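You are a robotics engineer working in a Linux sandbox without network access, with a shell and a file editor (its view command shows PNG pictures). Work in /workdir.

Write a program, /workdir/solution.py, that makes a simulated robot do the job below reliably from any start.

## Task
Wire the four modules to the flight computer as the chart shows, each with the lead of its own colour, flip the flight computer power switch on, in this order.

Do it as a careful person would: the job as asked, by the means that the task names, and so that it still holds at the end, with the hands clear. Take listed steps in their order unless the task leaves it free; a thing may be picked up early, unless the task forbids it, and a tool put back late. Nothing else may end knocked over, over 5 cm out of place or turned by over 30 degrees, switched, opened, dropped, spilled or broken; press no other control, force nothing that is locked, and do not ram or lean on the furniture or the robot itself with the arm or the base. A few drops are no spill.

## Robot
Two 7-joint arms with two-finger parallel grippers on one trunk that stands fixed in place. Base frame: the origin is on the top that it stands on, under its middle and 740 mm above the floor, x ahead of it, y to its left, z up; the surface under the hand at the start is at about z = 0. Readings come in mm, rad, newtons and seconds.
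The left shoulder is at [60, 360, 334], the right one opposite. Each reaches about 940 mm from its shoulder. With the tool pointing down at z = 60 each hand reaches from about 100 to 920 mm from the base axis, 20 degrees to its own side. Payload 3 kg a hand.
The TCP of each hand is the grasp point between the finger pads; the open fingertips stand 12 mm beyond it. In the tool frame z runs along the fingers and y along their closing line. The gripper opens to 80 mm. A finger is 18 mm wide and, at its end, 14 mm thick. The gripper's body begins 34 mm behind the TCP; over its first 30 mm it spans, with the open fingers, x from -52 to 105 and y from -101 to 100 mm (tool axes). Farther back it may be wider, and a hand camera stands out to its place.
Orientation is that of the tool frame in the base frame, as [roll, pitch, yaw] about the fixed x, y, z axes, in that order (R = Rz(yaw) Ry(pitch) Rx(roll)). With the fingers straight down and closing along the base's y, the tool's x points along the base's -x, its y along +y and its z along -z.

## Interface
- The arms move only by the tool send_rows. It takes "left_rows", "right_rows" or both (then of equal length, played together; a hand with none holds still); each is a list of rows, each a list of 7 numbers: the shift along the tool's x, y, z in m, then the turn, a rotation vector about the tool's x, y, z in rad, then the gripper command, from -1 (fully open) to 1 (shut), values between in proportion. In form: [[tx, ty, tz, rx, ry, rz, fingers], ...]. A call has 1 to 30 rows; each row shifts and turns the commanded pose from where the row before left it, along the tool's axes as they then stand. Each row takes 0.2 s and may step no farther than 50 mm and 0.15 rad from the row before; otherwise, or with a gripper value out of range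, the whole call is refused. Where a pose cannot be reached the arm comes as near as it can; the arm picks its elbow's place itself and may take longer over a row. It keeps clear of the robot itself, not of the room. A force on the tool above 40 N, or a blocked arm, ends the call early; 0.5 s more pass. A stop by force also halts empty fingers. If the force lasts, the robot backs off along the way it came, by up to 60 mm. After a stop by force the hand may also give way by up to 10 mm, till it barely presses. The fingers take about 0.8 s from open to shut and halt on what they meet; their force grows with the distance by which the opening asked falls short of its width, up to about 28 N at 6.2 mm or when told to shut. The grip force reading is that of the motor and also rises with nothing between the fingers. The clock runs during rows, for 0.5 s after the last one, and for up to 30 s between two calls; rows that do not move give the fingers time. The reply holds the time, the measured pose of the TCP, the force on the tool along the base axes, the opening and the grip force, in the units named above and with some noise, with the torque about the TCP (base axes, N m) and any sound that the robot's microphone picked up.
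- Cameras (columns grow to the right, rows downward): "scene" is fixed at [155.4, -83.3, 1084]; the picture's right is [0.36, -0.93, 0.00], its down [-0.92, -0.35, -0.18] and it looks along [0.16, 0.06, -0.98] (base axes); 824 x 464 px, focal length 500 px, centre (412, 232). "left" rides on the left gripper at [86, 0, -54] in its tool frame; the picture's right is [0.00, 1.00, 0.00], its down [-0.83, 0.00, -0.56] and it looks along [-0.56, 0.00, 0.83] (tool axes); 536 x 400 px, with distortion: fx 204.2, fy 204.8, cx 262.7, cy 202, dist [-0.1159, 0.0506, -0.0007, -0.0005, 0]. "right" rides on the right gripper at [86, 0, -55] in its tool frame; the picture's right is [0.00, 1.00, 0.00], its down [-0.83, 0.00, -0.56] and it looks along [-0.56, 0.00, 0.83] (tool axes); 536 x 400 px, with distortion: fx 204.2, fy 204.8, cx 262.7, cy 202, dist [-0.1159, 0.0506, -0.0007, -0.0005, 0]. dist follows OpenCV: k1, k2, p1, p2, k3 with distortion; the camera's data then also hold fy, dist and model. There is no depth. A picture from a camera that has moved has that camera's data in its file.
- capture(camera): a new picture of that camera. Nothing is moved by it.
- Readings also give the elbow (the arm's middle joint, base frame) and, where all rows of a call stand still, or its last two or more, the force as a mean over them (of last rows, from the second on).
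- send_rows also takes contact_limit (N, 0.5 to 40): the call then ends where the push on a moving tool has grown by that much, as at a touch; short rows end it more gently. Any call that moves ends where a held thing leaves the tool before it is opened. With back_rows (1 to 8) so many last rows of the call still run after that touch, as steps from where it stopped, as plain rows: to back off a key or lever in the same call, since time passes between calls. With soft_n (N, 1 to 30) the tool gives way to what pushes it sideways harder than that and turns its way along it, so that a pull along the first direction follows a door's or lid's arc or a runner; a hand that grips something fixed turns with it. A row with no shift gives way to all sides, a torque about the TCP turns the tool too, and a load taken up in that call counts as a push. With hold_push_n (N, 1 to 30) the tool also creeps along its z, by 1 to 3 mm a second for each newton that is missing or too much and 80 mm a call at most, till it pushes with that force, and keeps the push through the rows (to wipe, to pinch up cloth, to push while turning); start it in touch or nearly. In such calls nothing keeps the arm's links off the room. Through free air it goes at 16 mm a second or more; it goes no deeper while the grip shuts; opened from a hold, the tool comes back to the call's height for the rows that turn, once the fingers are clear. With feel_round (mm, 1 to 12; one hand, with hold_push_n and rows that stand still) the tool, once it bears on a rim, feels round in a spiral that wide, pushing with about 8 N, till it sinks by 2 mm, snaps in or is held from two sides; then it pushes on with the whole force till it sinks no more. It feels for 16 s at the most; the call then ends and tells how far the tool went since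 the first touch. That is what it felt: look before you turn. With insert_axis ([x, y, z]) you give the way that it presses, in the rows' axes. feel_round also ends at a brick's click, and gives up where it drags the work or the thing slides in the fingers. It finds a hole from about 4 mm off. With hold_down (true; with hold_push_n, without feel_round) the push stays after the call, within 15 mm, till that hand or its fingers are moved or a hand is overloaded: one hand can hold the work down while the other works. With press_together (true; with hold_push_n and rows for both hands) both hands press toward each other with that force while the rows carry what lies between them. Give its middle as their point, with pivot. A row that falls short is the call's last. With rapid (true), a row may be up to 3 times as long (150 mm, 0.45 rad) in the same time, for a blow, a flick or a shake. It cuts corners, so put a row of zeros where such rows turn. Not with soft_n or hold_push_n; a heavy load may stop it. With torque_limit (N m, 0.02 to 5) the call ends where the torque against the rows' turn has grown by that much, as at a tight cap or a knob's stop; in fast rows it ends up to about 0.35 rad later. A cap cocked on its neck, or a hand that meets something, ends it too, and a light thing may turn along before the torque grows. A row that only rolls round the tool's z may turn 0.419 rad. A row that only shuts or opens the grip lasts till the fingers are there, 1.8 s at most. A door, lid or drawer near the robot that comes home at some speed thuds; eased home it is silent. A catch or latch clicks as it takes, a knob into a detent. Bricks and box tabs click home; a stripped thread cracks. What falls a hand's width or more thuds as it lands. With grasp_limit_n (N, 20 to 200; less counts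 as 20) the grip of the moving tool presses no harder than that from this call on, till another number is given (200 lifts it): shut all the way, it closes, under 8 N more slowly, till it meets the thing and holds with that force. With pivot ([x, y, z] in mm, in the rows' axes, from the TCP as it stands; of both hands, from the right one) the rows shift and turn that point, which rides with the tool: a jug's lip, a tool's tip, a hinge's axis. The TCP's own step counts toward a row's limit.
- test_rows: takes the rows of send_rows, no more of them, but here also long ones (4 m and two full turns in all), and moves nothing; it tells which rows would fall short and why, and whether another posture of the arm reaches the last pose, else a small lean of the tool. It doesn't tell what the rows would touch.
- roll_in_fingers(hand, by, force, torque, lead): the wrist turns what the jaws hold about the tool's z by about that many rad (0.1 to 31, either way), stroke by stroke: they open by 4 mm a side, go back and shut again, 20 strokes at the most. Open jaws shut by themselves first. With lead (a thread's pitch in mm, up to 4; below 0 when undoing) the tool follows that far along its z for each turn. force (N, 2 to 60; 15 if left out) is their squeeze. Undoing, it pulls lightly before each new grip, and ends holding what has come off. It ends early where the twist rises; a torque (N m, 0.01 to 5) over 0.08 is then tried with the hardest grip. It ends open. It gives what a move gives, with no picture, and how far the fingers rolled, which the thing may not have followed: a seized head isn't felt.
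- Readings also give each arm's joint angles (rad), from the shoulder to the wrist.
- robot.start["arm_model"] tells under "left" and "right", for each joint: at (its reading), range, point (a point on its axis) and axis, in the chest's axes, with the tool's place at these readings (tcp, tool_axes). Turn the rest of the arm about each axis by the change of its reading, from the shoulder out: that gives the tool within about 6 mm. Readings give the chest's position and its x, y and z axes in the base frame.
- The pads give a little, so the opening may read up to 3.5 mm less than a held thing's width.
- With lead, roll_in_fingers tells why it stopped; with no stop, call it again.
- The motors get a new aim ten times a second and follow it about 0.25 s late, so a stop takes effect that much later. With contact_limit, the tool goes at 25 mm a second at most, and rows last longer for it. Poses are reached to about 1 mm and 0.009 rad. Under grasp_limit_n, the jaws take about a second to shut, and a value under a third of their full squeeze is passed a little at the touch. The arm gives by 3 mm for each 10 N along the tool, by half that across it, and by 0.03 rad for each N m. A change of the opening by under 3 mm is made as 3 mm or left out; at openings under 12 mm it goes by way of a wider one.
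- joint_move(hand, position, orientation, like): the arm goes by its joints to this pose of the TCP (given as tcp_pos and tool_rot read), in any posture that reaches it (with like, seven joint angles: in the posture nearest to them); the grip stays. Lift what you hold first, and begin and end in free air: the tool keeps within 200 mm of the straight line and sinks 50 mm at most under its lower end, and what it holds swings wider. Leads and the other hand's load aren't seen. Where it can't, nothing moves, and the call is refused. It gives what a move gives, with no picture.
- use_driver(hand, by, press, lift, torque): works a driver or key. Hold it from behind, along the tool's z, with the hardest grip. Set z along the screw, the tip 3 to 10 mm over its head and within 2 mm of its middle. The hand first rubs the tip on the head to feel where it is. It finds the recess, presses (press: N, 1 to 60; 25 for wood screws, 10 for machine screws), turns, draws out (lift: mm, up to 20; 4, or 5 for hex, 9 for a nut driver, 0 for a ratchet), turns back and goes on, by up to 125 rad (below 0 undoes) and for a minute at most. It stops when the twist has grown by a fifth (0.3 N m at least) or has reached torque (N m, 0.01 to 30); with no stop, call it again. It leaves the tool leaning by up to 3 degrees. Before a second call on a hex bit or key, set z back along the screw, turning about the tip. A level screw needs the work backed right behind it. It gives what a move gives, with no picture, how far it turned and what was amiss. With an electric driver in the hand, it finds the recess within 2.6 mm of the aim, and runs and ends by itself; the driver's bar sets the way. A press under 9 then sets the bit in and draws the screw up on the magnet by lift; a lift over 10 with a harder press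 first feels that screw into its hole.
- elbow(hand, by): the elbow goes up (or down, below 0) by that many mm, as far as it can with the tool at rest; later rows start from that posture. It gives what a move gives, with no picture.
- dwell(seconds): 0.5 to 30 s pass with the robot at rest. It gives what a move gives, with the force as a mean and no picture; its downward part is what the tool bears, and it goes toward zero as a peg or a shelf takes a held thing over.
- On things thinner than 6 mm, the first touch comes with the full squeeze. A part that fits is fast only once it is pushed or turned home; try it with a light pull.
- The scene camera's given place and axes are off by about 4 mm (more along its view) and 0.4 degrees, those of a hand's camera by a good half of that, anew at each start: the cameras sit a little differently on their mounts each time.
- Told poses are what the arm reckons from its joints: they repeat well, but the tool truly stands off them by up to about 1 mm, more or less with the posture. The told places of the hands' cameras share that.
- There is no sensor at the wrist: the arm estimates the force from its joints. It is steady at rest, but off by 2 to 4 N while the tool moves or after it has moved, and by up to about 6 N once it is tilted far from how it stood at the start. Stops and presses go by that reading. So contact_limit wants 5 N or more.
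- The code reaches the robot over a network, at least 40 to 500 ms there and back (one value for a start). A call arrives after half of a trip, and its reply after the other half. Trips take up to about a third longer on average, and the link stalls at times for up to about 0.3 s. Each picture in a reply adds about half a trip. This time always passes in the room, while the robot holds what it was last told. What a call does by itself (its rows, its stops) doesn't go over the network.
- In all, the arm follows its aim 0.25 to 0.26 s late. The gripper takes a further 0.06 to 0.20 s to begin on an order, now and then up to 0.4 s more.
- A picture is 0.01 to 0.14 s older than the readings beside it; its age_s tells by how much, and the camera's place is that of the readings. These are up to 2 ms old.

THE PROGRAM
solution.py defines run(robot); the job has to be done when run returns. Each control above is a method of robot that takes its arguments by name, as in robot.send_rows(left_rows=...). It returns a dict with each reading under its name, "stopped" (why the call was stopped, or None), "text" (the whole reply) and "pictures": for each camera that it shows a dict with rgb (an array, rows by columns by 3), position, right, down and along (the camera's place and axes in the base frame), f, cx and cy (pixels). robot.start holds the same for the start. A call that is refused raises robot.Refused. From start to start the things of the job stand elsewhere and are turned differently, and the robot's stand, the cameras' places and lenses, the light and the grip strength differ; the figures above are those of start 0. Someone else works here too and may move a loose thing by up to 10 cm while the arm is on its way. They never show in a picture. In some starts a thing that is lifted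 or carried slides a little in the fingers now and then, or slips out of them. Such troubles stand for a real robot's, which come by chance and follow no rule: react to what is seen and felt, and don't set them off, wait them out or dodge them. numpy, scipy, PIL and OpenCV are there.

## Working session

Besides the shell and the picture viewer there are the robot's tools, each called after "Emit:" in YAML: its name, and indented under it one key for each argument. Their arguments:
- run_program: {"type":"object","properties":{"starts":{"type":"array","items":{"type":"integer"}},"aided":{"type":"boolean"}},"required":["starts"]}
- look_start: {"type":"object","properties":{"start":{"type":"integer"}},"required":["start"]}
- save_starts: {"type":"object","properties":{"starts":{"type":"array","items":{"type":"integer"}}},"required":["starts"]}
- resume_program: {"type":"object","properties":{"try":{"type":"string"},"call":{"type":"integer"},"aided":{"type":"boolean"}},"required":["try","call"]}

Start 0 reads:
time_s: 0.0
left_tcp_pos: [471.5, 213.2, 339.9]
left_tool_rot: [-3.141, 0.0, -3.141]
left_ft_force: [0.0, 0.0, 0.0]
left_wrist_torque: [0.0, 0.0, 0.0]
left_grip_width: 80.0
left_gripper_force: 0.1
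left_joint angles: [0.164, -0.344, 0.168, 2.412, 0.065, 1.07, 0.291]
left_elbow: [28.0, 351.1, 659.0]
right_tcp_pos: [597.6, -294.7, 357.0]
right_tool_rot: [3.14, 0.001, 3.138]
right_ft_force: [0.0, 0.0, 0.0]
right_wrist_torque: [0.0, 0.0, 0.0]
right_grip_width: 80.0
right_gripper_force: 0.0
right_joint angles: [0.077, -0.037, 0.042, 2.047, 0.003, 1.133, 0.122]
right_elbow: [130.1, -351.0, 653.0]
chest position: [-0.0, 0.2, 334.0]
chest axes: [[1.0, 0.0, 0.0], [0.0, 1.0, 0.0], [0.0, 0.0, 1.0]]
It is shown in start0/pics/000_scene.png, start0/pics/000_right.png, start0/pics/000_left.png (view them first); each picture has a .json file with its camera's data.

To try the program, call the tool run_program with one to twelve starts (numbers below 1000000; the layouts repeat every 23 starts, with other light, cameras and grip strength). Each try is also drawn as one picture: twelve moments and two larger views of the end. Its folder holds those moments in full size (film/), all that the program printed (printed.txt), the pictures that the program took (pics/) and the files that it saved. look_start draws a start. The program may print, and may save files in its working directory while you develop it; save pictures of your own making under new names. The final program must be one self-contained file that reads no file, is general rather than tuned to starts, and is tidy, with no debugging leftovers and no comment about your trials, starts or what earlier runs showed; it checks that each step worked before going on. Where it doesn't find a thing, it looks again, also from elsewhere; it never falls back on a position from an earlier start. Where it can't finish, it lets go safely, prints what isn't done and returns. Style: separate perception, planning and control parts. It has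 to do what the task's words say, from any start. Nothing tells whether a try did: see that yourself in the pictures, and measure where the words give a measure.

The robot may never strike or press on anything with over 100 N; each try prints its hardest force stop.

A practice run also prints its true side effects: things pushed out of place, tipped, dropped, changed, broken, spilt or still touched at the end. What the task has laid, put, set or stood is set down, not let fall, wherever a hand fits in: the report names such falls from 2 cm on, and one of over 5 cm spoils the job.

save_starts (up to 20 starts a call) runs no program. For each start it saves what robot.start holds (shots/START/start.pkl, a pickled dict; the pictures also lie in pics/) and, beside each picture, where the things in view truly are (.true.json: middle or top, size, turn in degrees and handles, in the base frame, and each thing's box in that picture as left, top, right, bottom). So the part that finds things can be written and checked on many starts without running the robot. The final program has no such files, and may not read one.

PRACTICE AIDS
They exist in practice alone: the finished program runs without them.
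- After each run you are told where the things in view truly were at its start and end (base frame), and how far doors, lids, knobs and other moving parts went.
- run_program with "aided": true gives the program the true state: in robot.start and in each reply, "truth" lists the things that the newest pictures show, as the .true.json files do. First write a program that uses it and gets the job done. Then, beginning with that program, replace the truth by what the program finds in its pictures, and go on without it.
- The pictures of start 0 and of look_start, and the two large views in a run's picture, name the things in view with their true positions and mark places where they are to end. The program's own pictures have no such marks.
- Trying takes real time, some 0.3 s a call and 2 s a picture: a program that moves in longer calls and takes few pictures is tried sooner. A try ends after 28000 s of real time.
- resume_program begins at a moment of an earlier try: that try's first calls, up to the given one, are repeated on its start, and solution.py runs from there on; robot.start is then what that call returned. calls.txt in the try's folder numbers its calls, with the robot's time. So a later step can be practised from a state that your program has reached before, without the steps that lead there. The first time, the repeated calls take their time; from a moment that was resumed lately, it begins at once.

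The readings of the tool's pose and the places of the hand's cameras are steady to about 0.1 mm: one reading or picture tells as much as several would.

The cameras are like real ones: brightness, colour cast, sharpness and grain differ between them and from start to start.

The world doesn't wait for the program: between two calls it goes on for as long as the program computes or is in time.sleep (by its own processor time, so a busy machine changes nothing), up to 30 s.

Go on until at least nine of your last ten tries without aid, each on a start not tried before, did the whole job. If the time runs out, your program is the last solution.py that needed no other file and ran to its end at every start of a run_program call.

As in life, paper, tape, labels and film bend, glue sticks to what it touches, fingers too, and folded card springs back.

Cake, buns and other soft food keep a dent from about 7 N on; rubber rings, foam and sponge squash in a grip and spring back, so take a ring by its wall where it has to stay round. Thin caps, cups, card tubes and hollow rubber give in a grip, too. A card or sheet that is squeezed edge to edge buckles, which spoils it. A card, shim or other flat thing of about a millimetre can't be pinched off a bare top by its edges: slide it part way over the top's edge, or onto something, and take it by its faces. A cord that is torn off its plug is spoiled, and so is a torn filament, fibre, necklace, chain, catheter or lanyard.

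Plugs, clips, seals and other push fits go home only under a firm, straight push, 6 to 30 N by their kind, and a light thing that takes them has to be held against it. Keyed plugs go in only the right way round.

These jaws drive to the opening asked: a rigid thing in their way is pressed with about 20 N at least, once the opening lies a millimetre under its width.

```bash
cd /workdir; ls -laR . | head -50; for f in start0/pics/*.json; do echo $f; cat $f; echo; done; nproc; free -g; python3 -c "import cv2, numpy, scipy; print(cv2.__version__, numpy.__version__, scipy.__version__)"
```

```text
.:
total 16
drwxr-xr-x  4 agent agent 4096 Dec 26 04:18 .
drwxr-xr-x 22 root  root  4096 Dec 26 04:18 ..
drwxr-xr-x  2 agent agent 4096 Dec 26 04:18 pics
drwxr-xr-x  3 agent agent 4096 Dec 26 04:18 start0

./pics:
total 8
drwxr-xr-x 2 agent agent 4096 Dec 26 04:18 .
drwxr-xr-x 4 agent agent 4096 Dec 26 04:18 ..

./start0:
total 12
drwxr-xr-x 3 agent agent 4096 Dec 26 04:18 .
drwxr-xr-x 4 agent agent 4096 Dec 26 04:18 ..
drwxr-xr-x 2 agent agent 4096 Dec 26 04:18 pics

./start0/pics:
total 1228
drwxr-xr-x 2 agent agent   4096 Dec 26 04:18 .
drwxr-xr-x 3 agent agent   4096 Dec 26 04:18 ..
-rw-r--r-- 1 agent agent    273 Jan  1  1970 000_left.json
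-rw-r--r-- 1 agent agent 347288 Jan  1  1970 000_left.png
-rw-r--r-- 1 agent agent    271 Jan  1  1970 000_right.json
-rw-r--r-- 1 agent agent 311489 Jan  1  1970 000_right.png
-rw-r--r-- 1 agent agent    195 Jan  1  1970 000_scene.json
-rw-r--r-- 1 agent agent 572019 Jan  1  1970 000_scene.png
start0/pics/000_left.json
{"position": [386.2, 212.9, 393.9], "right": [-0.0001, 1.0, 0.0017], "down": [0.8263, -0.0008, 0.5633], "along": [0.5633, 0.0014, -0.8263], "f": 204.2, "cx": 262.7, "cy": 202.0, "fy": 204.8, "dist": [-0.1159, 0.0506, -0.0007, -0.0005, 0], "model": "radial", "age_s": 0.031}
start0/pics/000_right.json
{"position": [511.5, -293.5, 411.4], "right": [0.0037, 1.0, 0.0026], "down": [0.8265, -0.0045, 0.563], "along": [0.563, 0.0001, -0.8265], "f": 204.2, "cx": 262.7, "cy": 202.0, "fy": 204.8, "dist": [-0.1159, 0.0506, -0.0007, -0.0005, 0], "model": "radial", "age_s": 0.053}
start0/pics/000_scene.json
{"position": [155.4, -83.3, 1084.0], "right": [0.3596, -0.9331, 0.0], "down": [-0.9184, -0.354, -0.1767], "along": [0.1648, 0.0635, -0.9843], "f": 500.4, "cx": 412.0, "cy": 232.0, "age_s": 0.099}
2
               total        used        free      shared  buff/cache   available
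Mem:               3           0           3           0           0           3
Swap:              0           0           0
4.12.0 2.3.5 1.16.1
```

View /workdir/start0/pics/000_scene.png

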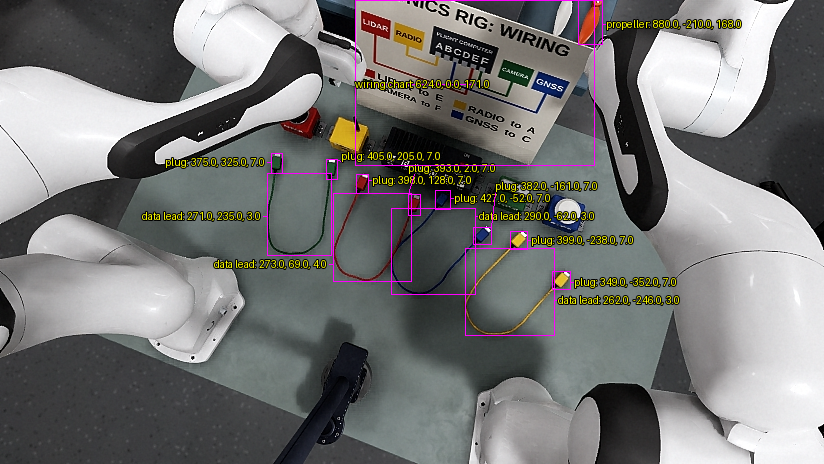

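View /workdir/start0/pics/000_right.png

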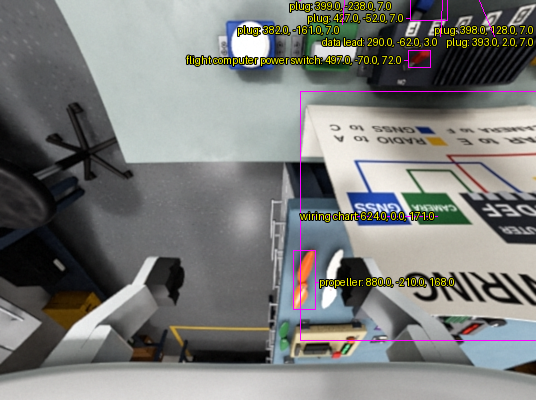

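View /workdir/start0/pics/000_left.png

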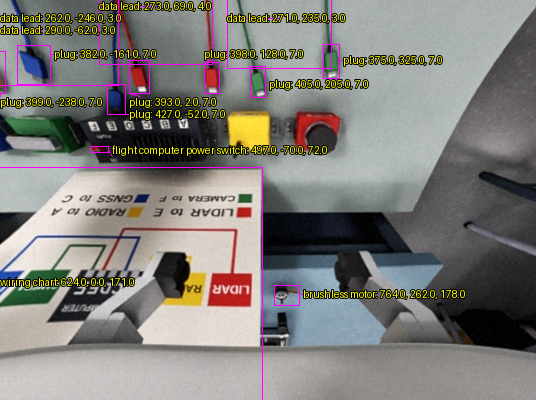

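Emit:
save_starts:
  starts: [0,1,2,3,4,5,6,7,8,9,10,11,12,13,14,15,16,17,18,19]

```text
shots/0: start.pkl, pics/000_scene.true.json, pics/000_right.true.json, pics/000_left.true.json
shots/1: start.pkl, pics/000_scene.true.json, pics/000_right.true.json, pics/000_left.true.json
shots/2: start.pkl, pics/000_scene.true.json, pics/000_right.true.json, pics/000_left.true.json
shots/3: start.pkl, pics/000_scene.true.json, pics/000_right.true.json, pics/000_left.true.json
shots/4: start.pkl, pics/000_scene.true.json, pics/000_right.true.json, pics/000_left.true.json
shots/5: start.pkl, pics/000_scene.true.json, pics/000_right.true.json, pics/000_left.true.json
shots/6: start.pkl, pics/000_scene.true.json, pics/000_right.true.json, pics/000_left.true.json
shots/7: start.pkl, pics/000_scene.true.json, pics/000_right.true.json, pics/000_left.true.json
shots/8: start.pkl, pics/000_scene.true.json, pics/000_right.true.json, pics/000_left.true.json
shots/9: start.pkl, pics/000_scene.true.json, pics/000_right.true.json, pics/000_left.true.json
shots/10: start.pkl, pics/000_scene.true.json, pics/000_right.true.json, pics/000_left.true.json
shots/11: start.pkl, pics/000_scene.true.json, pics/000_right.true.json, pics/000_left.true.json
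shots/12: start.pkl, pics/000_scene.true.json, pics/000_right.true.json, pics/000_left.true.json
shots/13: start.pkl, pics/000_scene.true.json, pics/000_right.true.json, pics/000_left.true.json
shots/14: start.pkl, pics/000_scene.true.json, pics/000_right.true.json, pics/000_left.true.json
shots/15: start.pkl, pics/000_scene.true.json, pics/000_right.true.json, pics/000_left.true.json
shots/16: start.pkl, pics/000_scene.true.json, pics/000_right.true.json, pics/000_left.true.json
shots/17: start.pkl, pics/000_scene.true.json, pics/000_right.true.json, pics/000_left.true.json
shots/18: start.pkl, pics/000_scene.true.json, pics/000_right.true.json, pics/000_left.true.json
shots/19: start.pkl, pics/000_scene.true.json, pics/000_right.true.json, pics/000_left.true.json
```

Emit:
look_start:
  start: 1

```text
time_s: 0.0
left_tcp_pos: [587.5, 172.9, 419.4]
left_tool_rot: [3.14, 0.0, -3.14]
left_ft_force: [0.0, 0.0, 0.0]
left_wrist_torque: [0.0, 0.0, 0.0]
left_grip_width: 80.0
left_gripper_force: 0.1
left_joint angles: [0.26, -0.009, 0.082, 1.854, -0.002, 1.297, 0.344]
left_elbow: [135.0, 333.0, 651.1]
right_tcp_pos: [449.8, -280.7, 347.0]
right_tool_rot: [-3.141, -0.002, 3.141]
right_ft_force: [0.0, 0.0, 0.0]
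right_wrist_torque: [0.0, 0.0, 0.0]
right_grip_width: 80.0
right_gripper_force: 0.1
right_joint angles: [0.094, -0.473, 0.098, 2.508, 0.051, 1.108, 0.159]
right_elbow: [-11.1, -359.1, 653.1]
chest position: [-0.1, 0.0, 333.9]
chest axes: [[1.0, 0.0, 0.0], [0.0, 1.0, 0.0], [0.0, 0.0, 1.0]]
pictures: runs/002_start1/pics/000_scene.png, runs/002_start1/pics/000_right.png, runs/002_start1/pics/000_left.png
```

```bash
cd /workdir; ls shots/0 shots/0/pics; cat shots/0/pics/000_scene.true.json; echo; cat shots/0/pics/000_left.true.json; echo; python3 -c "
import pickle
d=pickle.load(open('shots/0/start.pkl','rb'))
for k,v in d.items():
    if k!='pictures': print(k, v)
    else:
        for c,p in v.items(): print(c,{a:(b if a!='rgb' else b.shape) for a,b in p.items()})
"
```

```text
shots/0:
pics
start.pkl

shots/0/pics:
000_left.json
000_left.png
000_left.true.json
000_right.json
000_right.png
000_right.true.json
000_scene.json
000_scene.png
000_scene.true.json
{"time_s": 0.0, "things": [{"name": "data lead", "centre": [273.0, 69.0, 4.0], "corners": [[217.0, 117.0, 2.0], [210.0, 28.0, 3.0], [372.0, 3.0, 7.0], [377.0, 128.0, 7.0]], "top_z": 7.0, "box": [333, 193, 411, 281]}, {"name": "plug", "centre": [398.0, 128.0, 7.0], "size": [20.0, 14.0, 47.0], "yaw": -92.0, "tilt": 90, "foot_top_z": [0.0, 14.0], "box": [356, 174, 368, 193]}, {"name": "plug", "centre": [393.0, 2.0, 7.0], "size": [20.0, 14.0, 47.0], "yaw": -90.0, "tilt": 90, "foot_top_z": [0.0, 14.0], "box": [408, 194, 420, 215]}, {"name": "data lead", "centre": [262.0, -246.0, 3.0], "corners": [[226.0, -179.0, 2.0], [191.0, -255.0, 2.0], [330.0, -343.0, 7.0], [379.0, -230.0, 7.0]], "top_z": 7.0, "box": [465, 248, 554, 335]}, {"name": "plug", "centre": [399.0, -238.0, 7.0], "size": [20.0, 14.0, 47.0], "yaw": -114.0, "tilt":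 90, "foot_top_z": [0.0, 14.0], "box": [510, 231, 527, 249]}, {"name": "plug", "centre": [349.0, -352.0, 7.0], "size": [20.0, 14.0, 47.0], "yaw": -114.0, "tilt": 90, "foot_top_z": [0.0, 14.0], "box": [552, 271, 570, 289]}, {"name": "data lead", "centre": [271.0, 235.0, 3.0], "corners": [[354.0, 320.0, 7.0], [197.0, 257.0, 2.0], [230.0, 174.0, 2.0], [384.0, 200.0, 7.0]], "top_z": 7.0, "box": [267, 173, 331, 255]}, {"name": "plug", "centre": [375.0, 325.0, 7.0], "size": [20.0, 14.0, 47.0], "yaw": -76.0, "tilt": 90, "foot_top_z": [0.0, 14.0], "box": [271, 153, 282, 173]}, {"name": "plug", "centre": [405.0, 205.0, 7.0], "size": [20.0, 14.0, 47.0], "yaw": -76.0, "tilt": 90, "foot_top_z": [0.0, 14.0], "box": [326, 159, 337, 179]}, {"name": "data lead", "centre": [290.0, -62.0, 3.0], "corners": [[258.0, 2.0, 2.0], [217.0, -81.0, 2.0], [362.0, -152.0, 7.0], [406.0, -46.0, 7.0]], "top_z": 7.0, "box": [391, 208, 475, 294]}, {"name": "plug", "centre": [427.0, -52.0, 7.0], "size": [20.0, 14.0, 47.0], "yaw": -105.0, "tilt": 90, "foot_top_z": [0.0, 14.0], "box": [435, 190, 450, 209]}, {"name": "plug", "centre": [382.0, -161.0, 7.0], "size": [20.0, 14.0, 47.0], "yaw": -114.0, "tilt": 90, "foot_top_z": [0.0, 14.0], "box": [473, 227, 491, 244]}, {"name": "flight computer power switch", "centre": [497.0, -70.0, 72.0], "handles": [[495.0, -70.0, 76.0]], "moves": "turns", "axis": [0.0, 1.0, 0.0], "pivot": [505.0, -70.0, 55.0], "now": -0.0, "shut_open": [0.0, 50.0]}, {"name": "wiring chart", "centre": [624.0, 0.0, 171.0], "size": [420.0, 102.0, 341.0], "yaw": -90.0, "tilt": 0, "foot_top_z": [0.0, 341.0], "box": [355, 0, 594, 165]}, {"name": "brushless motor", "centre": [764.0, 262.0, 178.0], "size": [54.0, 28.0, 36.0], "yaw": 70.0, "tilt": 0, "foot_top_z": [160.0, 196.0]}, {"name": "propeller",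 "centre": [880.0, -210.0, 168.0], "size": [200.0, 33.0, 16.0], "yaw": -2.0, "tilt": 0, "foot_top_z": [160.0, 176.0], "box": [578, 0, 602, 44]}]}
{"time_s": 0.0, "things": [{"name": "data lead", "centre": [273.0, 69.0, 4.0], "corners": [[217.0, 117.0, 2.0], [210.0, 28.0, 3.0], [372.0, 3.0, 7.0], [377.0, 128.0, 7.0]], "top_z": 7.0, "box": [99, -48, 212, 64]}, {"name": "plug", "centre": [398.0, 128.0, 7.0], "size": [20.0, 14.0, 47.0], "yaw": -92.0, "tilt": 90, "foot_top_z": [0.0, 14.0], "box": [204, 62, 219, 93]}, {"name": "plug", "centre": [393.0, 2.0, 7.0], "size": [20.0, 14.0, 47.0], "yaw": -90.0, "tilt": 90, "foot_top_z": [0.0, 14.0], "box": [129, 60, 149, 93]}, {"name": "data lead", "centre": [262.0, -246.0, 3.0], "corners": [[226.0, -179.0, 2.0], [191.0, -255.0, 2.0], [330.0, -343.0, 7.0], [379.0, -230.0, 7.0]], "top_z": 7.0, "box": [-144, -128, -21, 55]}, {"name": "plug", "centre": [399.0, -238.0, 7.0], "size": [20.0, 14.0, 47.0], "yaw": -114.0, "tilt": 90, "foot_top_z": [0.0, 14.0], "box": [-39, 51, 5, 93]}, {"name": "plug", "centre": [349.0, -352.0, 7.0], "size": [20.0, 14.0, 47.0], "yaw": -114.0, "tilt": 90, "foot_top_z": [0.0, 14.0]}, {"name": "data lead", "centre": [271.0, 235.0, 3.0], "corners": [[354.0, 320.0, 7.0], [197.0, 257.0, 2.0], [230.0, 174.0, 2.0], [384.0, 200.0, 7.0]], "top_z": 7.0, "box": [227, -37, 331, 68]}, {"name": "plug", "centre": [375.0, 325.0, 7.0], "size": [20.0, 14.0, 47.0], "yaw": -76.0, "tilt": 90, "foot_top_z": [0.0, 14.0], "box": [323, 44, 339, 78]}, {"name": "plug", "centre": [405.0, 205.0, 7.0], "size": [20.0, 14.0, 47.0], "yaw": -76.0, "tilt": 90, "foot_top_z": [0.0, 14.0], "box": [250, 66, 265, 97]}, {"name": "data lead", "centre": [290.0, -62.0, 3.0], "corners": [[258.0, 2.0, 2.0], [217.0, -81.0, 2.0], [362.0, -152.0, 7.0], [406.0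, -46.0, 7.0]], "top_z": 7.0, "box": [-33, -85, 118, 85]}, {"name": "plug", "centre": [427.0, -52.0, 7.0], "size": [20.0, 14.0, 47.0], "yaw": -105.0, "tilt": 90, "foot_top_z": [0.0, 14.0], "box": [107, 84, 125, 114]}, {"name": "plug", "centre": [382.0, -161.0, 7.0], "size": [20.0, 14.0, 47.0], "yaw": -114.0, "tilt": 90, "foot_top_z": [0.0, 14.0], "box": [17, 45, 50, 84]}, {"name": "flight computer power switch", "centre": [497.0, -70.0, 72.0], "handles": [[495.0, -70.0, 76.0]], "moves": "turns", "axis": [0.0, 1.0, 0.0], "pivot": [505.0, -70.0, 55.0], "now": -0.0, "shut_open": [0.0, 50.0], "box": [91, 146, 108, 152]}, {"name": "wiring chart", "centre": [624.0, 0.0, 171.0], "size": [420.0, 102.0, 341.0], "yaw": -90.0, "tilt": 0, "foot_top_z": [0.0, 341.0], "box": [-148, 167, 262, 402]}, {"name": "brushless motor", "centre": [764.0, 262.0, 178.0], "size": [54.0, 28.0, 36.0], "yaw": 70.0, "tilt": 0, "foot_top_z": [160.0, 196.0], "box": [274, 285, 299, 305]}, {"name": "propeller", "centre": [880.0, -210.0, 168.0], "size": [200.0, 33.0, 16.0], "yaw": -2.0, "tilt": 0, "foot_top_z": [160.0, 176.0]}]}
stopped None
text time_s: 0.0
left_tcp_pos: [471.5, 213.2, 339.9]
left_tool_rot: [-3.141, 0.0, -3.141]
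left_ft_force: [0.0, 0.0, 0.0]
left_wrist_torque: [0.0, 0.0, 0.0]
left_grip_width: 80.0
left_gripper_force: 0.1
left_joint angles: [0.164, -0.344, 0.168, 2.412, 0.065, 1.07, 0.291]
left_elbow: [28.0, 351.1, 659.0]
right_tcp_pos: [597.6, -294.7, 357.0]
right_tool_rot: [3.14, 0.001, 3.138]
right_ft_force: [0.0, 0.0, 0.0]
right_wrist_torque: [0.0, 0.0, 0.0]
right_grip_width: 80.0
right_gripper_force: 0.0
right_joint angles: [0.077, -0.037, 0.042, 2.047, 0.003, 1.133, 0.122]
right_elbow: [130.1, -351.0, 653.0]
chest position: [-0.0, 0.2, 334.0]
chest axes: [[1.0, 0.0, 0.0], [0.0, 1.0, 0.0], [0.0, 0.0, 1.0]]
time_s 0.0
left_tcp_pos [471.5, 213.2, 339.9]
left_tool_rot [-3.141, 0.0, -3.141]
left_ft_force [0.0, 0.0, 0.0]
left_wrist_torque [0.0, 0.0, 0.0]
left_grip_width 80.0
left_gripper_force 0.1
left_joint angles [0.164, -0.344, 0.168, 2.412, 0.065, 1.07, 0.291]
left_elbow [28.0, 351.1, 659.0]
right_tcp_pos [597.6, -294.7, 357.0]
right_tool_rot [3.14, 0.001, 3.138]
right_ft_force [0.0, 0.0, 0.0]
right_wrist_torque [0.0, 0.0, 0.0]
right_grip_width 80.0
right_gripper_force 0.0
right_joint angles [0.077, -0.037, 0.042, 2.047, 0.003, 1.133, 0.122]
right_elbow [130.1, -351.0, 653.0]
chest position [-0.0, 0.2, 334.0]
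chest axes [[1.0, 0.0, 0.0], [0.0, 1.0, 0.0], [0.0, 0.0, 1.0]]
scene {'position': array([ 155.4,  -83.3, 1084. ]), 'right': array([ 0.3596, -0.9331,  0.    ]), 'down': array([-0.9184, -0.354 , -0.1767]), 'along': array([ 0.1648,  0.0635, -0.9843]), 'f': 500.4, 'cx': 412.0, 'cy': 232.0, 'age_s': 0.099, 'rgb': (464, 824, 3)}
right {'position': array([ 511.5, -293.5,  411.4]), 'right': array([0.0037, 1.    , 0.0026]), 'down': array([ 0.8265, -0.0045,  0.563 ]), 'along': array([ 5.630e-01,  1.000e-04, -8.265e-01]), 'f': 204.2, 'cx': 262.7, 'cy': 202.0, 'fy': 204.8, 'dist': array([-0.1159,  0.0506, -0.0007, -0.0005,  0.    ]), 'model': 'radial', 'age_s': 0.053, 'rgb': (400, 536, 3)}
left {'position': array([386.2, 212.9, 393.9]), 'right': array([-1.0e-04,  1.0e+00,  1.7e-03]), 'down': array([ 8.263e-01, -8.000e-04,  5.633e-01]), 'along': array([ 0.5633,  0.0014, -0.8263]), 'f': 204.2, 'cx': 262.7, 'cy': 202.0, 'fy': 204.8, 'dist': array([-0.1159,  0.0506, -0.0007, -0.0005,  0.    ]), 'model': 'radial', 'age_s': 0.031, 'rgb': (400, 536, 3)}
arm_model {'left': {'at': [0.16406, -0.34435, 0.16738, 2.41239, 0.06423, 1.07006, 0.29095], 'range': [[-2.86234, 2.86234], [-1.72788, 1.72788], [-2.86234, 2.86234], [0.10472, 3.03687], [-2.86234, 2.86234], [-0.57596, 3.12414], [-3.64774, 2.07694]], 'point': [[60.0, 360.0, 0.0], [60.0, 360.0, 0.0], [-45.2, 377.4, 297.5], [28.1, 351.4, 324.9], [387.1, 238.3, 212.8], [387.1, 238.3, 212.8], [471.4, 213.1, 105.8]], 'axis': [[0.0, 0.0, -1.0], [0.1634, 0.9866, 0.0], [0.333, -0.0552, -0.9413], [0.3158, 0.9472, 0.0562], [-0.8403, 0.2516, 0.4801], [0.2869, 0.958, 0.0], [0.0, 0.0, 1.0]], 'slides': [False, False, False, False, False, False, False], 'tcp': [471.4, 213.1, 5.8], 'tool_axes': [[-1.0, 0.0001, 0.0], [0.0001, 1.0, 0.0], [0.0, 0.0, -1.0]]}, 'right':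 {'at': [0.07749, -0.03665, 0.04259, 2.0464, 0.00297, 1.1322, 0.12252], 'range': [[-2.86234, 2.86234], [-1.72788, 1.72788], [-2.86234, 2.86234], [0.10472, 3.03687], [-2.86234, 2.86234], [-0.57596, 3.12414], [-3.64774, 2.07694]], 'point': [[60.0, -360.0, 0.0], [60.0, -360.0, 0.0], [48.5, -360.9, 315.8], [130.3, -351.0, 318.8], [510.2, -305.4, 230.3], [510.2, -305.4, 230.3], [597.6, -294.8, 123.2]], 'axis': [[0.0, 0.0, 1.0], [-0.0774, 0.997, 0.0], [-0.0365, -0.0028, 0.9993], [-0.1197, 0.9928, -0.0016], [0.8987, 0.1077, -0.4251], [-0.1184, 0.993, 0.0012], [-0.0005, 0.0011, -1.0]], 'slides': [False, False, False, False, False, False, False], 'tcp': [597.5, -294.7, 23.2], 'tool_axes': [[-1.0, 0.0039, 0.0006], [0.0039, 1.0, 0.0011], [-0.0005, 0.0011, -1.0]]}}
```

```bash
cd /workdir; mkdir -p v; python3 -c "
from PIL import Image
for g in range(2):
    W=Image.new('RGB',(824*2,464*3))
    for i in range(6):
        im=Image.open(f'shots/{g*6+i}/pics/000_scene.png'); W.paste(im,((i%2)*824,(i//2)*464))
    W.save(f'v/m{g}.png')
"
```

```text
(no output)
```

View /workdir/v/m0.png

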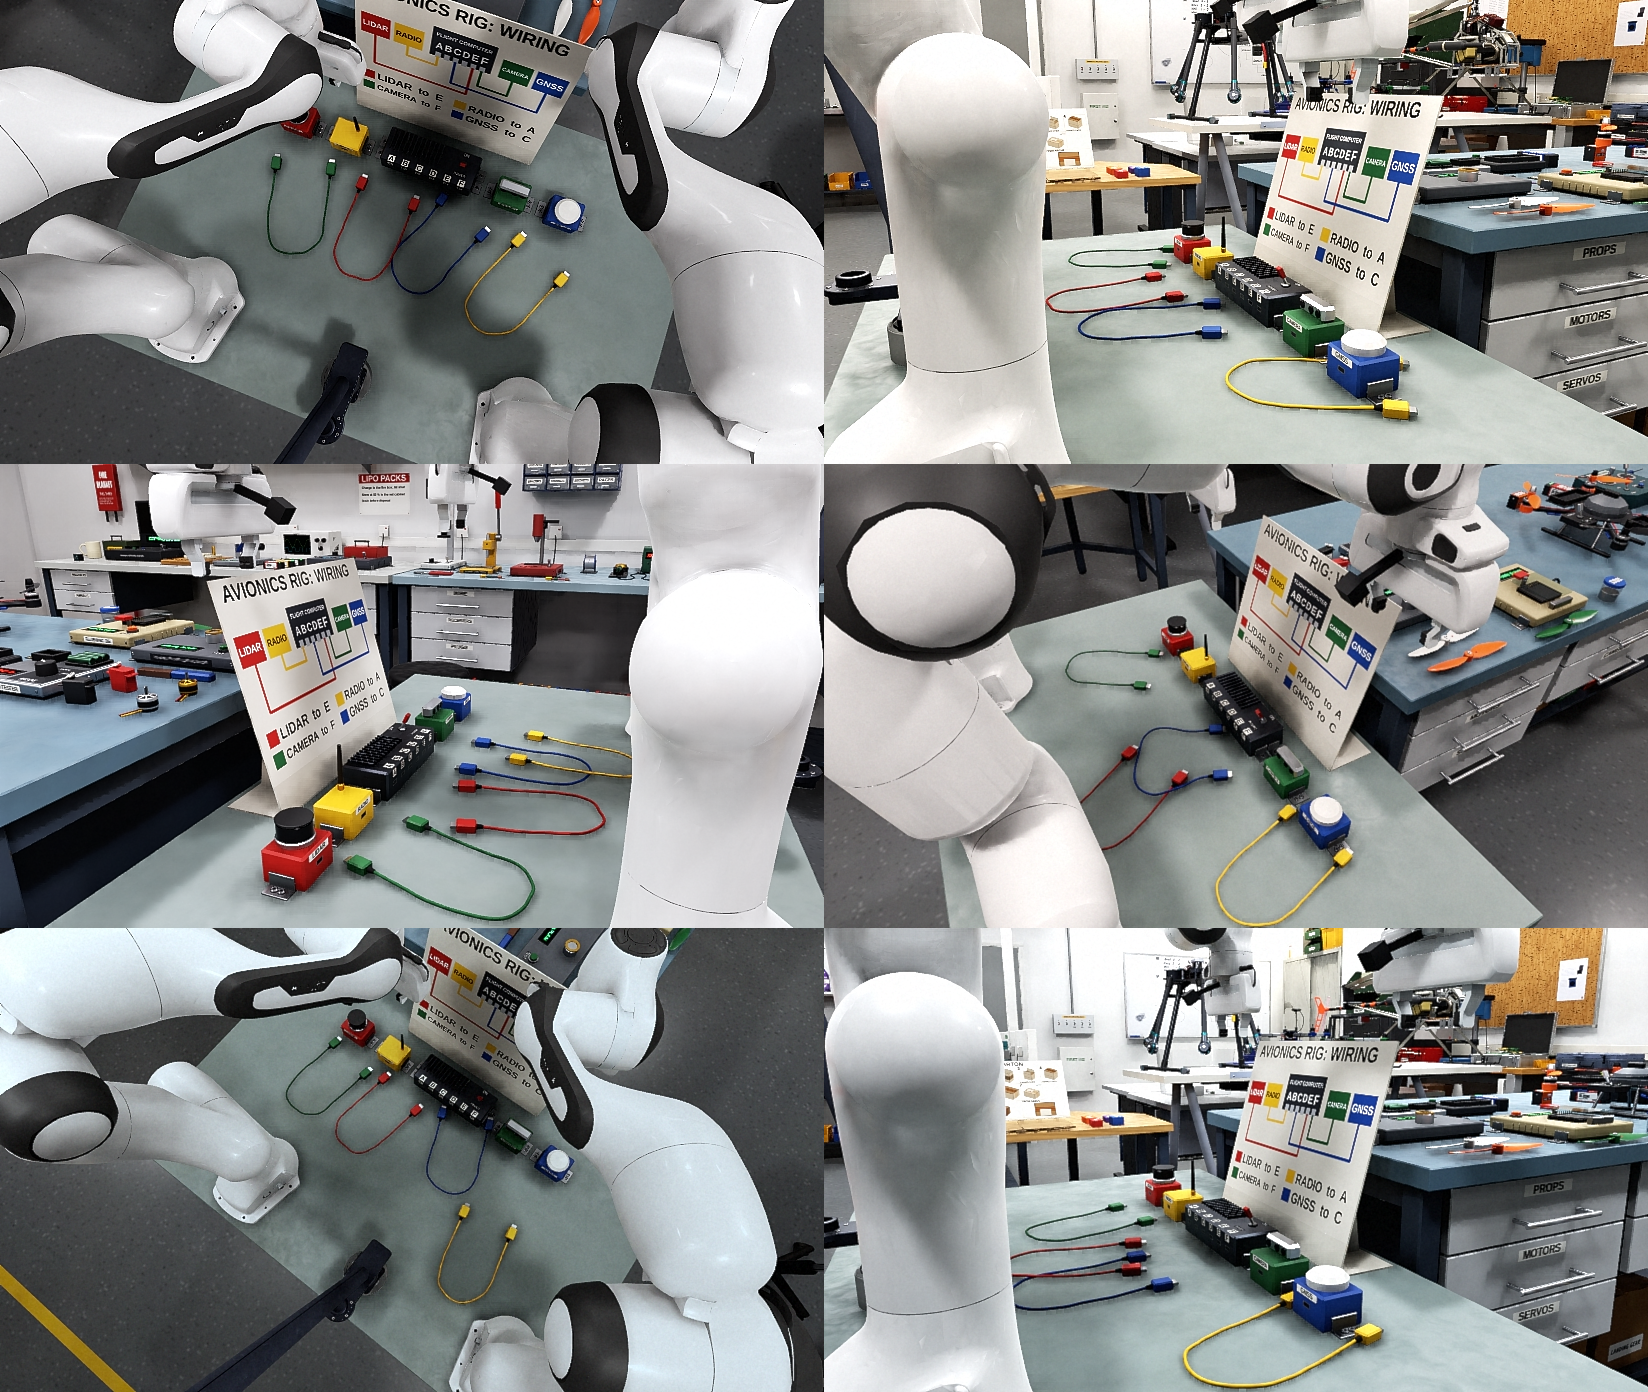

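```bash
cd /workdir; python3 -c "
from PIL import Image
W=Image.new('RGB',(824*2,464*4))
for i in range(8):
    im=Image.open(f'shots/{12+i}/pics/000_scene.png'); W.paste(im,((i%2)*824,(i//2)*464))
W.save(f'v/m2.png')
"
python3 -c "
import json,pickle
for s in range(20):
    t=json.load(open(f'shots/{s}/pics/000_scene.true.json'))
    d=pickle.load(open(f'shots/{s}/start.pkl','rb'))
    print(s,'L',d['left_tcp_pos'],'R',d['right_tcp_pos'],'chest',d['chest position'], 'scene',d['pictures']['scene']['position'],d['pictures']['scene']['f'], d['pictures']['left']['f'],d['pictures']['right']['f'])
    print('   sh',d['arm_model']['left']['point'][0],d['arm_model']['right']['point'][0])
    print('   ',[(x['centre'],x['yaw'],x['tilt']) for x in t['things'] if x['name']=='plug'])
    print('   ',[(x['name'],x['centre'],x.get('yaw'),x.get('pivot'),x.get('axis')) for x in t['things'] if x['name'] in('wiring chart','flight computer power switch')])
"

```

```text
0 L [471.5, 213.2, 339.9] R [597.6, -294.7, 357.0] chest [-0.0, 0.2, 334.0] scene [ 155.4  -83.3 1084. ] 500.4 204.2 204.2
   sh [60.0, 360.0, 0.0] [60.0, -360.0, 0.0]
    [([398.0, 128.0, 7.0], -92.0, 90), ([393.0, 2.0, 7.0], -90.0, 90), ([399.0, -238.0, 7.0], -114.0, 90), ([349.0, -352.0, 7.0], -114.0, 90), ([375.0, 325.0, 7.0], -76.0, 90), ([405.0, 205.0, 7.0], -76.0, 90), ([427.0, -52.0, 7.0], -105.0, 90), ([382.0, -161.0, 7.0], -114.0, 90)]
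    [('flight computer power switch', [497.0, -70.0, 72.0], None, [505.0, -70.0, 55.0], [0.0, 1.0, 0.0]), ('wiring chart', [624.0, 0.0, 171.0], -90.0, None, None)]
1 L [587.5, 172.9, 419.4] R [449.8, -280.7, 347.0] chest [-0.1, 0.0, 333.9] scene [  61.6 -906.2  354.2] 637.4 204.2 204.2
   sh [60.0, 360.0, 0.0] [60.0, -360.0, 0.0]
    [([368.0, 196.0, 7.0], -90.0, 90), ([368.0, 72.0, 7.0], -91.0, 90), ([545.0, -287.0, 7.0], -124.0, 90), ([475.0, -389.0, 7.0], -124.0, 90), ([457.0, 383.0, 7.0], -116.0, 90), ([402.0, 271.0, 7.0], -116.0, 90), ([414.0, 14.0, 7.0], -111.0, 90), ([369.0, -101.0, 7.0], -111.0, 90)]
    [('flight computer power switch', [497.0, -70.0, 72.0], None, [505.0, -70.0, 55.0], [0.0, 1.0, 0.0]), ('wiring chart', [624.0, 0.0, 171.0], -90.0, None, None)]
2 L [647.5, 192.3, 363.6] R [484.3, -286.6, 405.2] chest [-0.0, -0.1, 333.9] scene [120.9 840.7 431.2] 581.5 204.2 204.2
   sh [60.0, 360.0, 0.0] [60.0, -360.0, 0.0]
    [([320.0, 139.0, 7.0], -74.0, 90), ([354.0, 20.0, 7.0], -74.0, 90), ([300.0, -114.0, 7.0], -93.0, 90), ([292.0, -237.0, 7.0], -94.0, 90), ([416.0, 279.0, 7.0], -104.0, 90), ([385.0, 158.0, 7.0], -104.0, 90), ([371.0, -43.0, 7.0], -87.0, 90), ([378.0, -167.0, 7.0], -87.0, 90)]
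    [('flight computer power switch', [497.0, -70.0, 72.0], None, [505.0, -70.0, 55.0], [0.0, 1.0, 0.0])]
3 L [540.6, 236.1, 357.5] R [548.9, -317.2, 419.1] chest [-0.1, -0.0, 334.0] scene [ 101.9 -707.   776.8] 523.5 204.2 204.2
   sh [60.0, 360.0, 0.0] [60.0, -360.0, 0.0]
    [([249.0, 17.0, 7.0], -60.0, 90), ([310.0, -91.0, 7.0], -60.0, 90), ([445.0, -256.0, 7.0], -75.0, 90), ([477.0, -376.0, 7.0], -75.0, 90), ([418.0, 304.0, 7.0], -127.0, 90), ([344.0, 205.0, 7.0], -127.0, 90), ([430.0, -6.0, 7.0], -113.0, 90), ([381.0, -120.0, 7.0], -113.0, 90)]
    [('flight computer power switch', [497.0, -70.0, 72.0], None, [505.0, -70.0, 55.0], [0.0, 1.0, 0.0]), ('wiring chart', [624.0, 0.0, 171.0], -90.0, None, None)]
4 L [455.8, 280.9, 354.1] R [556.3, -63.1, 329.9] chest [-0.2, -0.1, 334.0] scene [  74.   -74.6 1054.5] 426.4 204.2 204.2
   sh [60.0, 360.0, 0.0] [60.0, -360.0, 0.0]
    [([418.0, 273.0, 7.0], -100.0, 90), ([396.0, 151.0, 7.0], -100.0, 90), ([256.0, -101.0, 7.0], -78.0, 90), ([281.0, -223.0, 7.0], -78.0, 90), ([419.0, 443.0, 7.0], -99.0, 90), ([399.0, 321.0, 7.0], -99.0, 90), ([431.0, 92.0, 7.0], -68.0, 90), ([478.0, -23.0, 7.0], -68.0, 90)]
    [('flight computer power switch', [497.0, 30.0, 72.0], None, [505.0, 30.0, 55.0], [0.0, 1.0, 0.0]), ('wiring chart', [624.0, 100.0, 171.0], -90.0, None, None)]
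5 L [635.7, 278.6, 361.6] R [616.9, -328.0, 368.9] chest [-0.0, -0.1, 334.0] scene [  68.1 -912.5  347.1] 608.6 204.2 204.2
   sh [60.0, 360.0, 0.0] [60.0, -360.0, 0.0]
    [([343.0, 58.0, 7.0], -107.0, 90), ([306.0, -60.0, 7.0], -108.0, 90), ([466.0, -258.0, 7.0], -76.0, 90), ([496.0, -379.0, 7.0], -76.0, 90), ([376.0, 291.0, 7.0], -79.0, 90), ([400.0, 169.0, 7.0], -79.0, 90), ([329.0, -10.0, 7.0], -90.0, 90), ([328.0, -134.0, 7.0], -90.0, 90)]
    [('flight computer power switch', [497.0, -70.0, 72.0], None, [505.0, -70.0, 55.0], [0.0, 1.0, 0.0])]
6 L [556.0, 251.6, 403.4] R [614.1, -294.5, 349.1] chest [-0.0, 0.0, 333.8] scene [ 116.4 -800.7  729.3] 479.5 204.2 204.2
   sh [60.0, 360.0, 0.0] [60.0, -360.0, 0.0]
    [([399.0, 159.0, 7.0], -109.0, 90), ([359.0, 42.0, 7.0], -109.0, 90), ([415.0, -294.0, 7.0], -65.0, 90), ([467.0, -407.0, 7.0], -65.0, 90), ([498.0, 362.0, 7.0], -120.0, 90), ([437.0, 254.0, 7.0], -120.0, 90), ([370.0, -56.0, 7.0], -77.0, 90), ([398.0, -177.0, 7.0], -77.0, 90)]
    [('flight computer power switch', [497.0, -70.0, 72.0], None, [505.0, -70.0, 55.0], [0.0, 1.0, 0.0])]
7 L [588.1, 296.3, 342.3] R [508.7, -124.5, 315.2] chest [0.1, 0.1, 333.9] scene [162.2 872.5 397.4] 575.6 204.2 204.2
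   sh [60.0, 360.0, 0.0] [60.0, -360.0, 0.0]
    [([337.0, 211.0, 7.0], -93.0, 90), ([331.0, 87.0, 7.0], -91.0, 90), ([386.0, -178.0, 7.0], -98.0, 90), ([369.0, -301.0, 7.0], -98.0, 90), ([372.0, 311.0, 7.0], -68.0, 90), ([387.0, 192.0, 7.0], -61.0, 90), ([427.0, 63.0, 7.0], -117.0, 90), ([366.0, -44.0, 7.0], -120.0, 90)]
    [('flight computer power switch', [497.0, -20.0, 72.0], None, [505.0, -20.0, 55.0], [0.0, 1.0, 0.0]), ('wiring chart', [624.0, 50.0, 171.0], -90.0, None, None)]
8 L [511.9, 165.8, 320.6] R [546.6, -331.4, 324.8] chest [-0.2, -0.0, 334.0] scene [ 103.5 -820.   473.4] 544.4 204.2 204.2
   sh [60.0, 360.0, 0.0] [60.0, -360.0, 0.0]
    [([395.0, 40.0, 7.0], -87.0, 90), ([402.0, -83.0, 7.0], -87.0, 90), ([270.0, -136.0, 7.0], -110.0, 90), ([227.0, -253.0, 7.0], -110.0, 90), ([369.0, 396.0, 7.0], -69.0, 90), ([414.0, 280.0, 7.0], -69.0, 90), ([488.0, -121.0, 7.0], -106.0, 90), ([455.0, -241.0, 7.0], -106.0, 90)]
    [('flight computer power switch', [497.0, -70.0, 72.0], None, [505.0, -70.0, 55.0], [0.0, 1.0, 0.0]), ('wiring chart', [624.0, 0.0, 171.0], -90.0, None, None)]
9 L [463.3, 377.7, 357.8] R [563.0, -118.9, 369.7] chest [-0.0, -0.0, 334.0] scene [ 51.7 703.2 822.9] 606.1 204.2 204.2
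   sh [60.0, 360.0, 0.0] [60.0, -360.0, 0.0]
    [([316.0, 230.0, 7.0], -88.0, 90), ([321.0, 106.0, 7.0], -88.0, 90), ([279.0, -115.0, 7.0], -89.0, 90), ([281.0, -239.0, 7.0], -89.0, 90), ([422.0, 440.0, 7.0], -91.0, 90), ([421.0, 316.0, 7.0], -91.0, 90), ([340.0, 36.0, 7.0], -70.0, 90), ([383.0, -81.0, 7.0], -70.0, 90)]
    [('flight computer power switch', [497.0, 30.0, 72.0], None, [505.0, 30.0, 55.0], [0.0, 1.0, 0.0]), ('wiring chart', [624.0, 100.0, 171.0], -90.0, None, None)]
10 L [541.1, 178.1, 354.9] R [496.7, -212.6, 422.0] chest [-0.0, -0.1, 333.9] scene [167.9 618.  809.8] 582.4 204.2 204.2
   sh [60.0, 360.0, 0.0] [60.0, -360.0, 0.0]
    [([326.0, 165.0, 7.0], -75.0, 90), ([358.0, 45.0, 7.0], -75.0, 90), ([352.0, -278.0, 7.0], -69.0, 90), ([396.0, -394.0, 7.0], -69.0, 90), ([395.0, 245.0, 7.0], -70.0, 90), ([437.0, 128.0, 7.0], -70.0, 90), ([412.0, -130.0, 7.0], -85.0, 90), ([422.0, -254.0, 7.0], -85.0, 90)]
    [('flight computer power switch', [497.0, -70.0, 72.0], None, [505.0, -70.0, 55.0], [0.0, 1.0, 0.0]), ('wiring chart', [624.0, 0.0, 171.0], -90.0, None, None)]
11 L [532.6, 182.0, 319.0] R [461.3, -249.1, 344.7] chest [0.2, -0.0, 334.0] scene [  36.4 -860.6  407.9] 577.9 204.2 204.2
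   sh [60.0, 360.0, 0.0] [60.0, -360.0, 0.0]
    [([265.0, 45.0, 8.0], -89.0, 87), ([280.0, -72.0, 7.0], -80.0, 90), ([465.0, -251.0, 7.0], -108.0, 90), ([428.0, -370.0, 7.0], -108.0, 90), ([235.0, 230.0, 7.0], -56.0, 90), ([304.0, 127.0, 7.0], -58.0, 90), ([362.0, -26.0, 7.0], -86.0, 90), ([370.0, -150.0, 7.0], -86.0, 90)]
    [('flight computer power switch', [497.0, -70.0, 72.0], None, [505.0, -70.0, 55.0], [0.0, 1.0, 0.0]), ('wiring chart', [624.0, 0.0, 171.0], -90.0, None, None)]
12 L [534.8, 250.9, 350.0] R [609.1, -285.5, 369.6] chest [-0.0, 0.0, 334.1] scene [  94.6 -117.3 1093. ] 520.9 204.2 204.2
   sh [60.0, 360.0, 0.0] [60.0, -360.0, 0.0]
    [([332.0, 148.0, 7.0], -76.0, 90), ([362.0, 28.0, 7.0], -76.0, 90), ([351.0, -276.0, 7.0], -58.0, 90), ([417.0, -381.0, 7.0], -58.0, 90), ([375.0, 381.0, 7.0], -101.0, 90), ([350.0, 259.0, 7.0], -101.0, 90), ([471.0, -119.0, 7.0], -98.0, 90), ([455.0, -242.0, 7.0], -98.0, 90)]
    [('flight computer power switch', [497.0, -70.0, 72.0], None, [505.0, -70.0, 55.0], [0.0, 1.0, 0.0])]
13 L [526.8, 243.3, 335.7] R [492.1, -185.1, 361.3] chest [-0.0, 0.1, 334.0] scene [  85.7 -920.5  363. ] 620.2 204.2 204.2
   sh [60.0, 360.0, 0.0] [60.0, -360.0, 0.0]
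    [([303.0, 140.0, 7.0], -82.0, 89), ([318.0, 17.0, 7.0], -83.0, 90), ([378.0, -288.0, 7.0], -81.0, 90), ([398.0, -410.0, 7.0], -81.0, 90), ([349.0, 252.0, 7.0], -53.0, 90), ([424.0, 153.0, 7.0], -53.0, 90), ([318.0, -24.0, 7.0], -90.0, 90), ([318.0, -148.0, 7.0], -90.0, 90)]
    [('flight computer power switch', [497.0, -70.0, 72.0], None, [505.0, -70.0, 55.0], [0.0, 1.0, 0.0]), ('wiring chart', [624.0, 0.0, 171.0], -90.0, None, None)]
14 L [527.2, 195.2, 318.5] R [578.4, -276.1, 397.1] chest [-0.1, 0.0, 334.1] scene [  94.7 -747.6  647.9] 525.4 204.2 204.2
   sh [60.0, 360.0, 0.0] [60.0, -360.0, 0.0]
    [([384.0, 193.0, 7.0], -84.0, 90), ([410.0, 72.0, 7.0], -84.0, 90), ([420.0, -235.0, 7.0], -125.0, 90), ([342.0, -332.0, 7.0], -130.0, 90), ([338.0, 359.0, 7.0], -63.0, 90), ([379.0, 244.0, 7.0], -59.0, 90), ([347.0, -39.0, 7.0], -62.0, 90), ([407.0, -149.0, 7.0], -61.0, 88)]
    [('flight computer power switch', [497.0, -70.0, 72.0], None, [505.0, -70.0, 55.0], [0.0, 1.0, 0.0]), ('wiring chart', [624.0, 0.0, 171.0], -90.0, None, None)]
15 L [485.5, 204.6, 350.5] R [593.9, -344.0, 360.4] chest [-0.1, -0.1, 334.0] scene [  81.8 -876.5  429.6] 637.4 204.2 204.2
   sh [60.0, 360.0, 0.0] [60.0, -360.0, 0.0]
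    [([414.0, 142.0, 7.0], -94.0, 90), ([406.0, 18.0, 7.0], -94.0, 90), ([397.0, -108.0, 7.0], -82.0, 90), ([414.0, -231.0, 7.0], -82.0, 90), ([322.0, 222.0, 7.0], -80.0, 90), ([344.0, 100.0, 7.0], -80.0, 90), ([308.0, 6.0, 7.0], -83.0, 90), ([322.0, -118.0, 7.0], -83.0, 90)]
    [('flight computer power switch', [497.0, -70.0, 72.0], None, [505.0, -70.0, 55.0], [0.0, 1.0, 0.0]), ('wiring chart', [624.0, 0.0, 171.0], -90.0, None, None)]
16 L [540.6, 180.1, 324.8] R [640.9, -261.5, 363.9] chest [0.0, 0.0, 333.9] scene [ 87.2 637.3 769.7] 597.2 204.2 204.2
   sh [60.0, 360.0, 0.0] [60.0, -360.0, 0.0]
    [([319.0, 177.0, 7.0], -75.0, 90), ([340.0, 55.0, 7.0], -75.0, 90), ([331.0, -210.0, 7.0], -60.0, 90), ([394.0, -318.0, 7.0], -60.0, 90), ([458.0, 256.0, 7.0], -121.0, 90), ([394.0, 149.0, 7.0], -121.0, 90), ([335.0, -26.0, 7.0], -132.0, 90), ([286.0, -136.0, 7.0], -125.0, 90)]
    [('flight computer power switch', [497.0, -70.0, 72.0], None, [505.0, -70.0, 55.0], [0.0, 1.0, 0.0]), ('wiring chart', [624.0, 0.0, 171.0], -90.0, None, None)]
17 L [592.4, 12.3, 420.2] R [503.2, -481.6, 369.8] chest [-0.1, 0.1, 333.8] scene [ 146.8 -974.7  417.7] 526.9 204.2 204.2
   sh [60.0, 360.0, 0.0] [60.0, -360.0, 0.0]
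    [([449.0, 148.0, 7.0], -60.0, 90), ([512.0, 41.0, 7.0], -60.0, 90), ([317.0, -321.0, 7.0], -57.0, 90), ([386.0, -424.0, 7.0], -57.0, 90), ([292.0, 254.0, 7.0], -87.0, 90), ([298.0, 130.0, 7.0], -87.0, 90), ([372.0, -158.0, 7.0], -128.0, 90), ([295.0, -256.0, 7.0], -128.0, 90)]
    [('flight computer power switch', [497.0, -170.0, 72.0], None, [505.0, -170.0, 55.0], [0.0, 1.0, 0.0]), ('wiring chart', [624.0, -100.0, 171.0], -90.0, None, None)]
18 L [560.6, 245.0, 377.1] R [589.3, -322.2, 350.7] chest [0.0, -0.1, 334.0] scene [ 115.3  -99.5 1102.3] 519.6 204.2 204.2
   sh [60.0, 360.0, 0.0] [60.0, -360.0, 0.0]
    [([319.0, 129.0, 7.0], -90.0, 90), ([319.0, 5.0, 7.0], -90.0, 90), ([383.0, -252.0, 7.0], -84.0, 90), ([395.0, -375.0, 7.0], -84.0, 90), ([407.0, 376.0, 7.0], -91.0, 90), ([404.0, 252.0, 7.0], -91.0, 90), ([400.0, -42.0, 7.0], -97.0, 90), ([384.0, -165.0, 7.0], -97.0, 90)]
    [('flight computer power switch', [497.0, -70.0, 72.0], None, [505.0, -70.0, 55.0], [0.0, 1.0, 0.0]), ('wiring chart', [624.0, 0.0, 171.0], -90.0, None, None)]
19 L [482.1, 54.5, 371.6] R [488.3, -386.2, 337.2] chest [0.0, 0.0, 333.9] scene [ 148.3 -903.9  364.6] 609.1 204.2 204.2
   sh [60.0, 360.0, 0.0] [60.0, -360.0, 0.0]
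    [([332.0, 114.0, 7.0], -97.0, 90), ([318.0, -9.0, 7.0], -96.0, 90), ([459.0, -180.0, 7.0], -82.0, 90), ([476.0, -303.0, 7.0], -82.0, 90), ([444.0, 336.0, 7.0], -92.0, 90), ([439.0, 212.0, 7.0], -92.0, 90), ([409.0, 9.0, 7.0], -97.0, 90), ([393.0, -114.0, 7.0], -97.0, 90)]
    [('flight computer power switch', [497.0, -120.0, 72.0], None, [505.0, -120.0, 55.0], [0.0, 1.0, 0.0]), ('wiring chart', [623.0, -63.0, 171.0], -90.0, None, None)]
```

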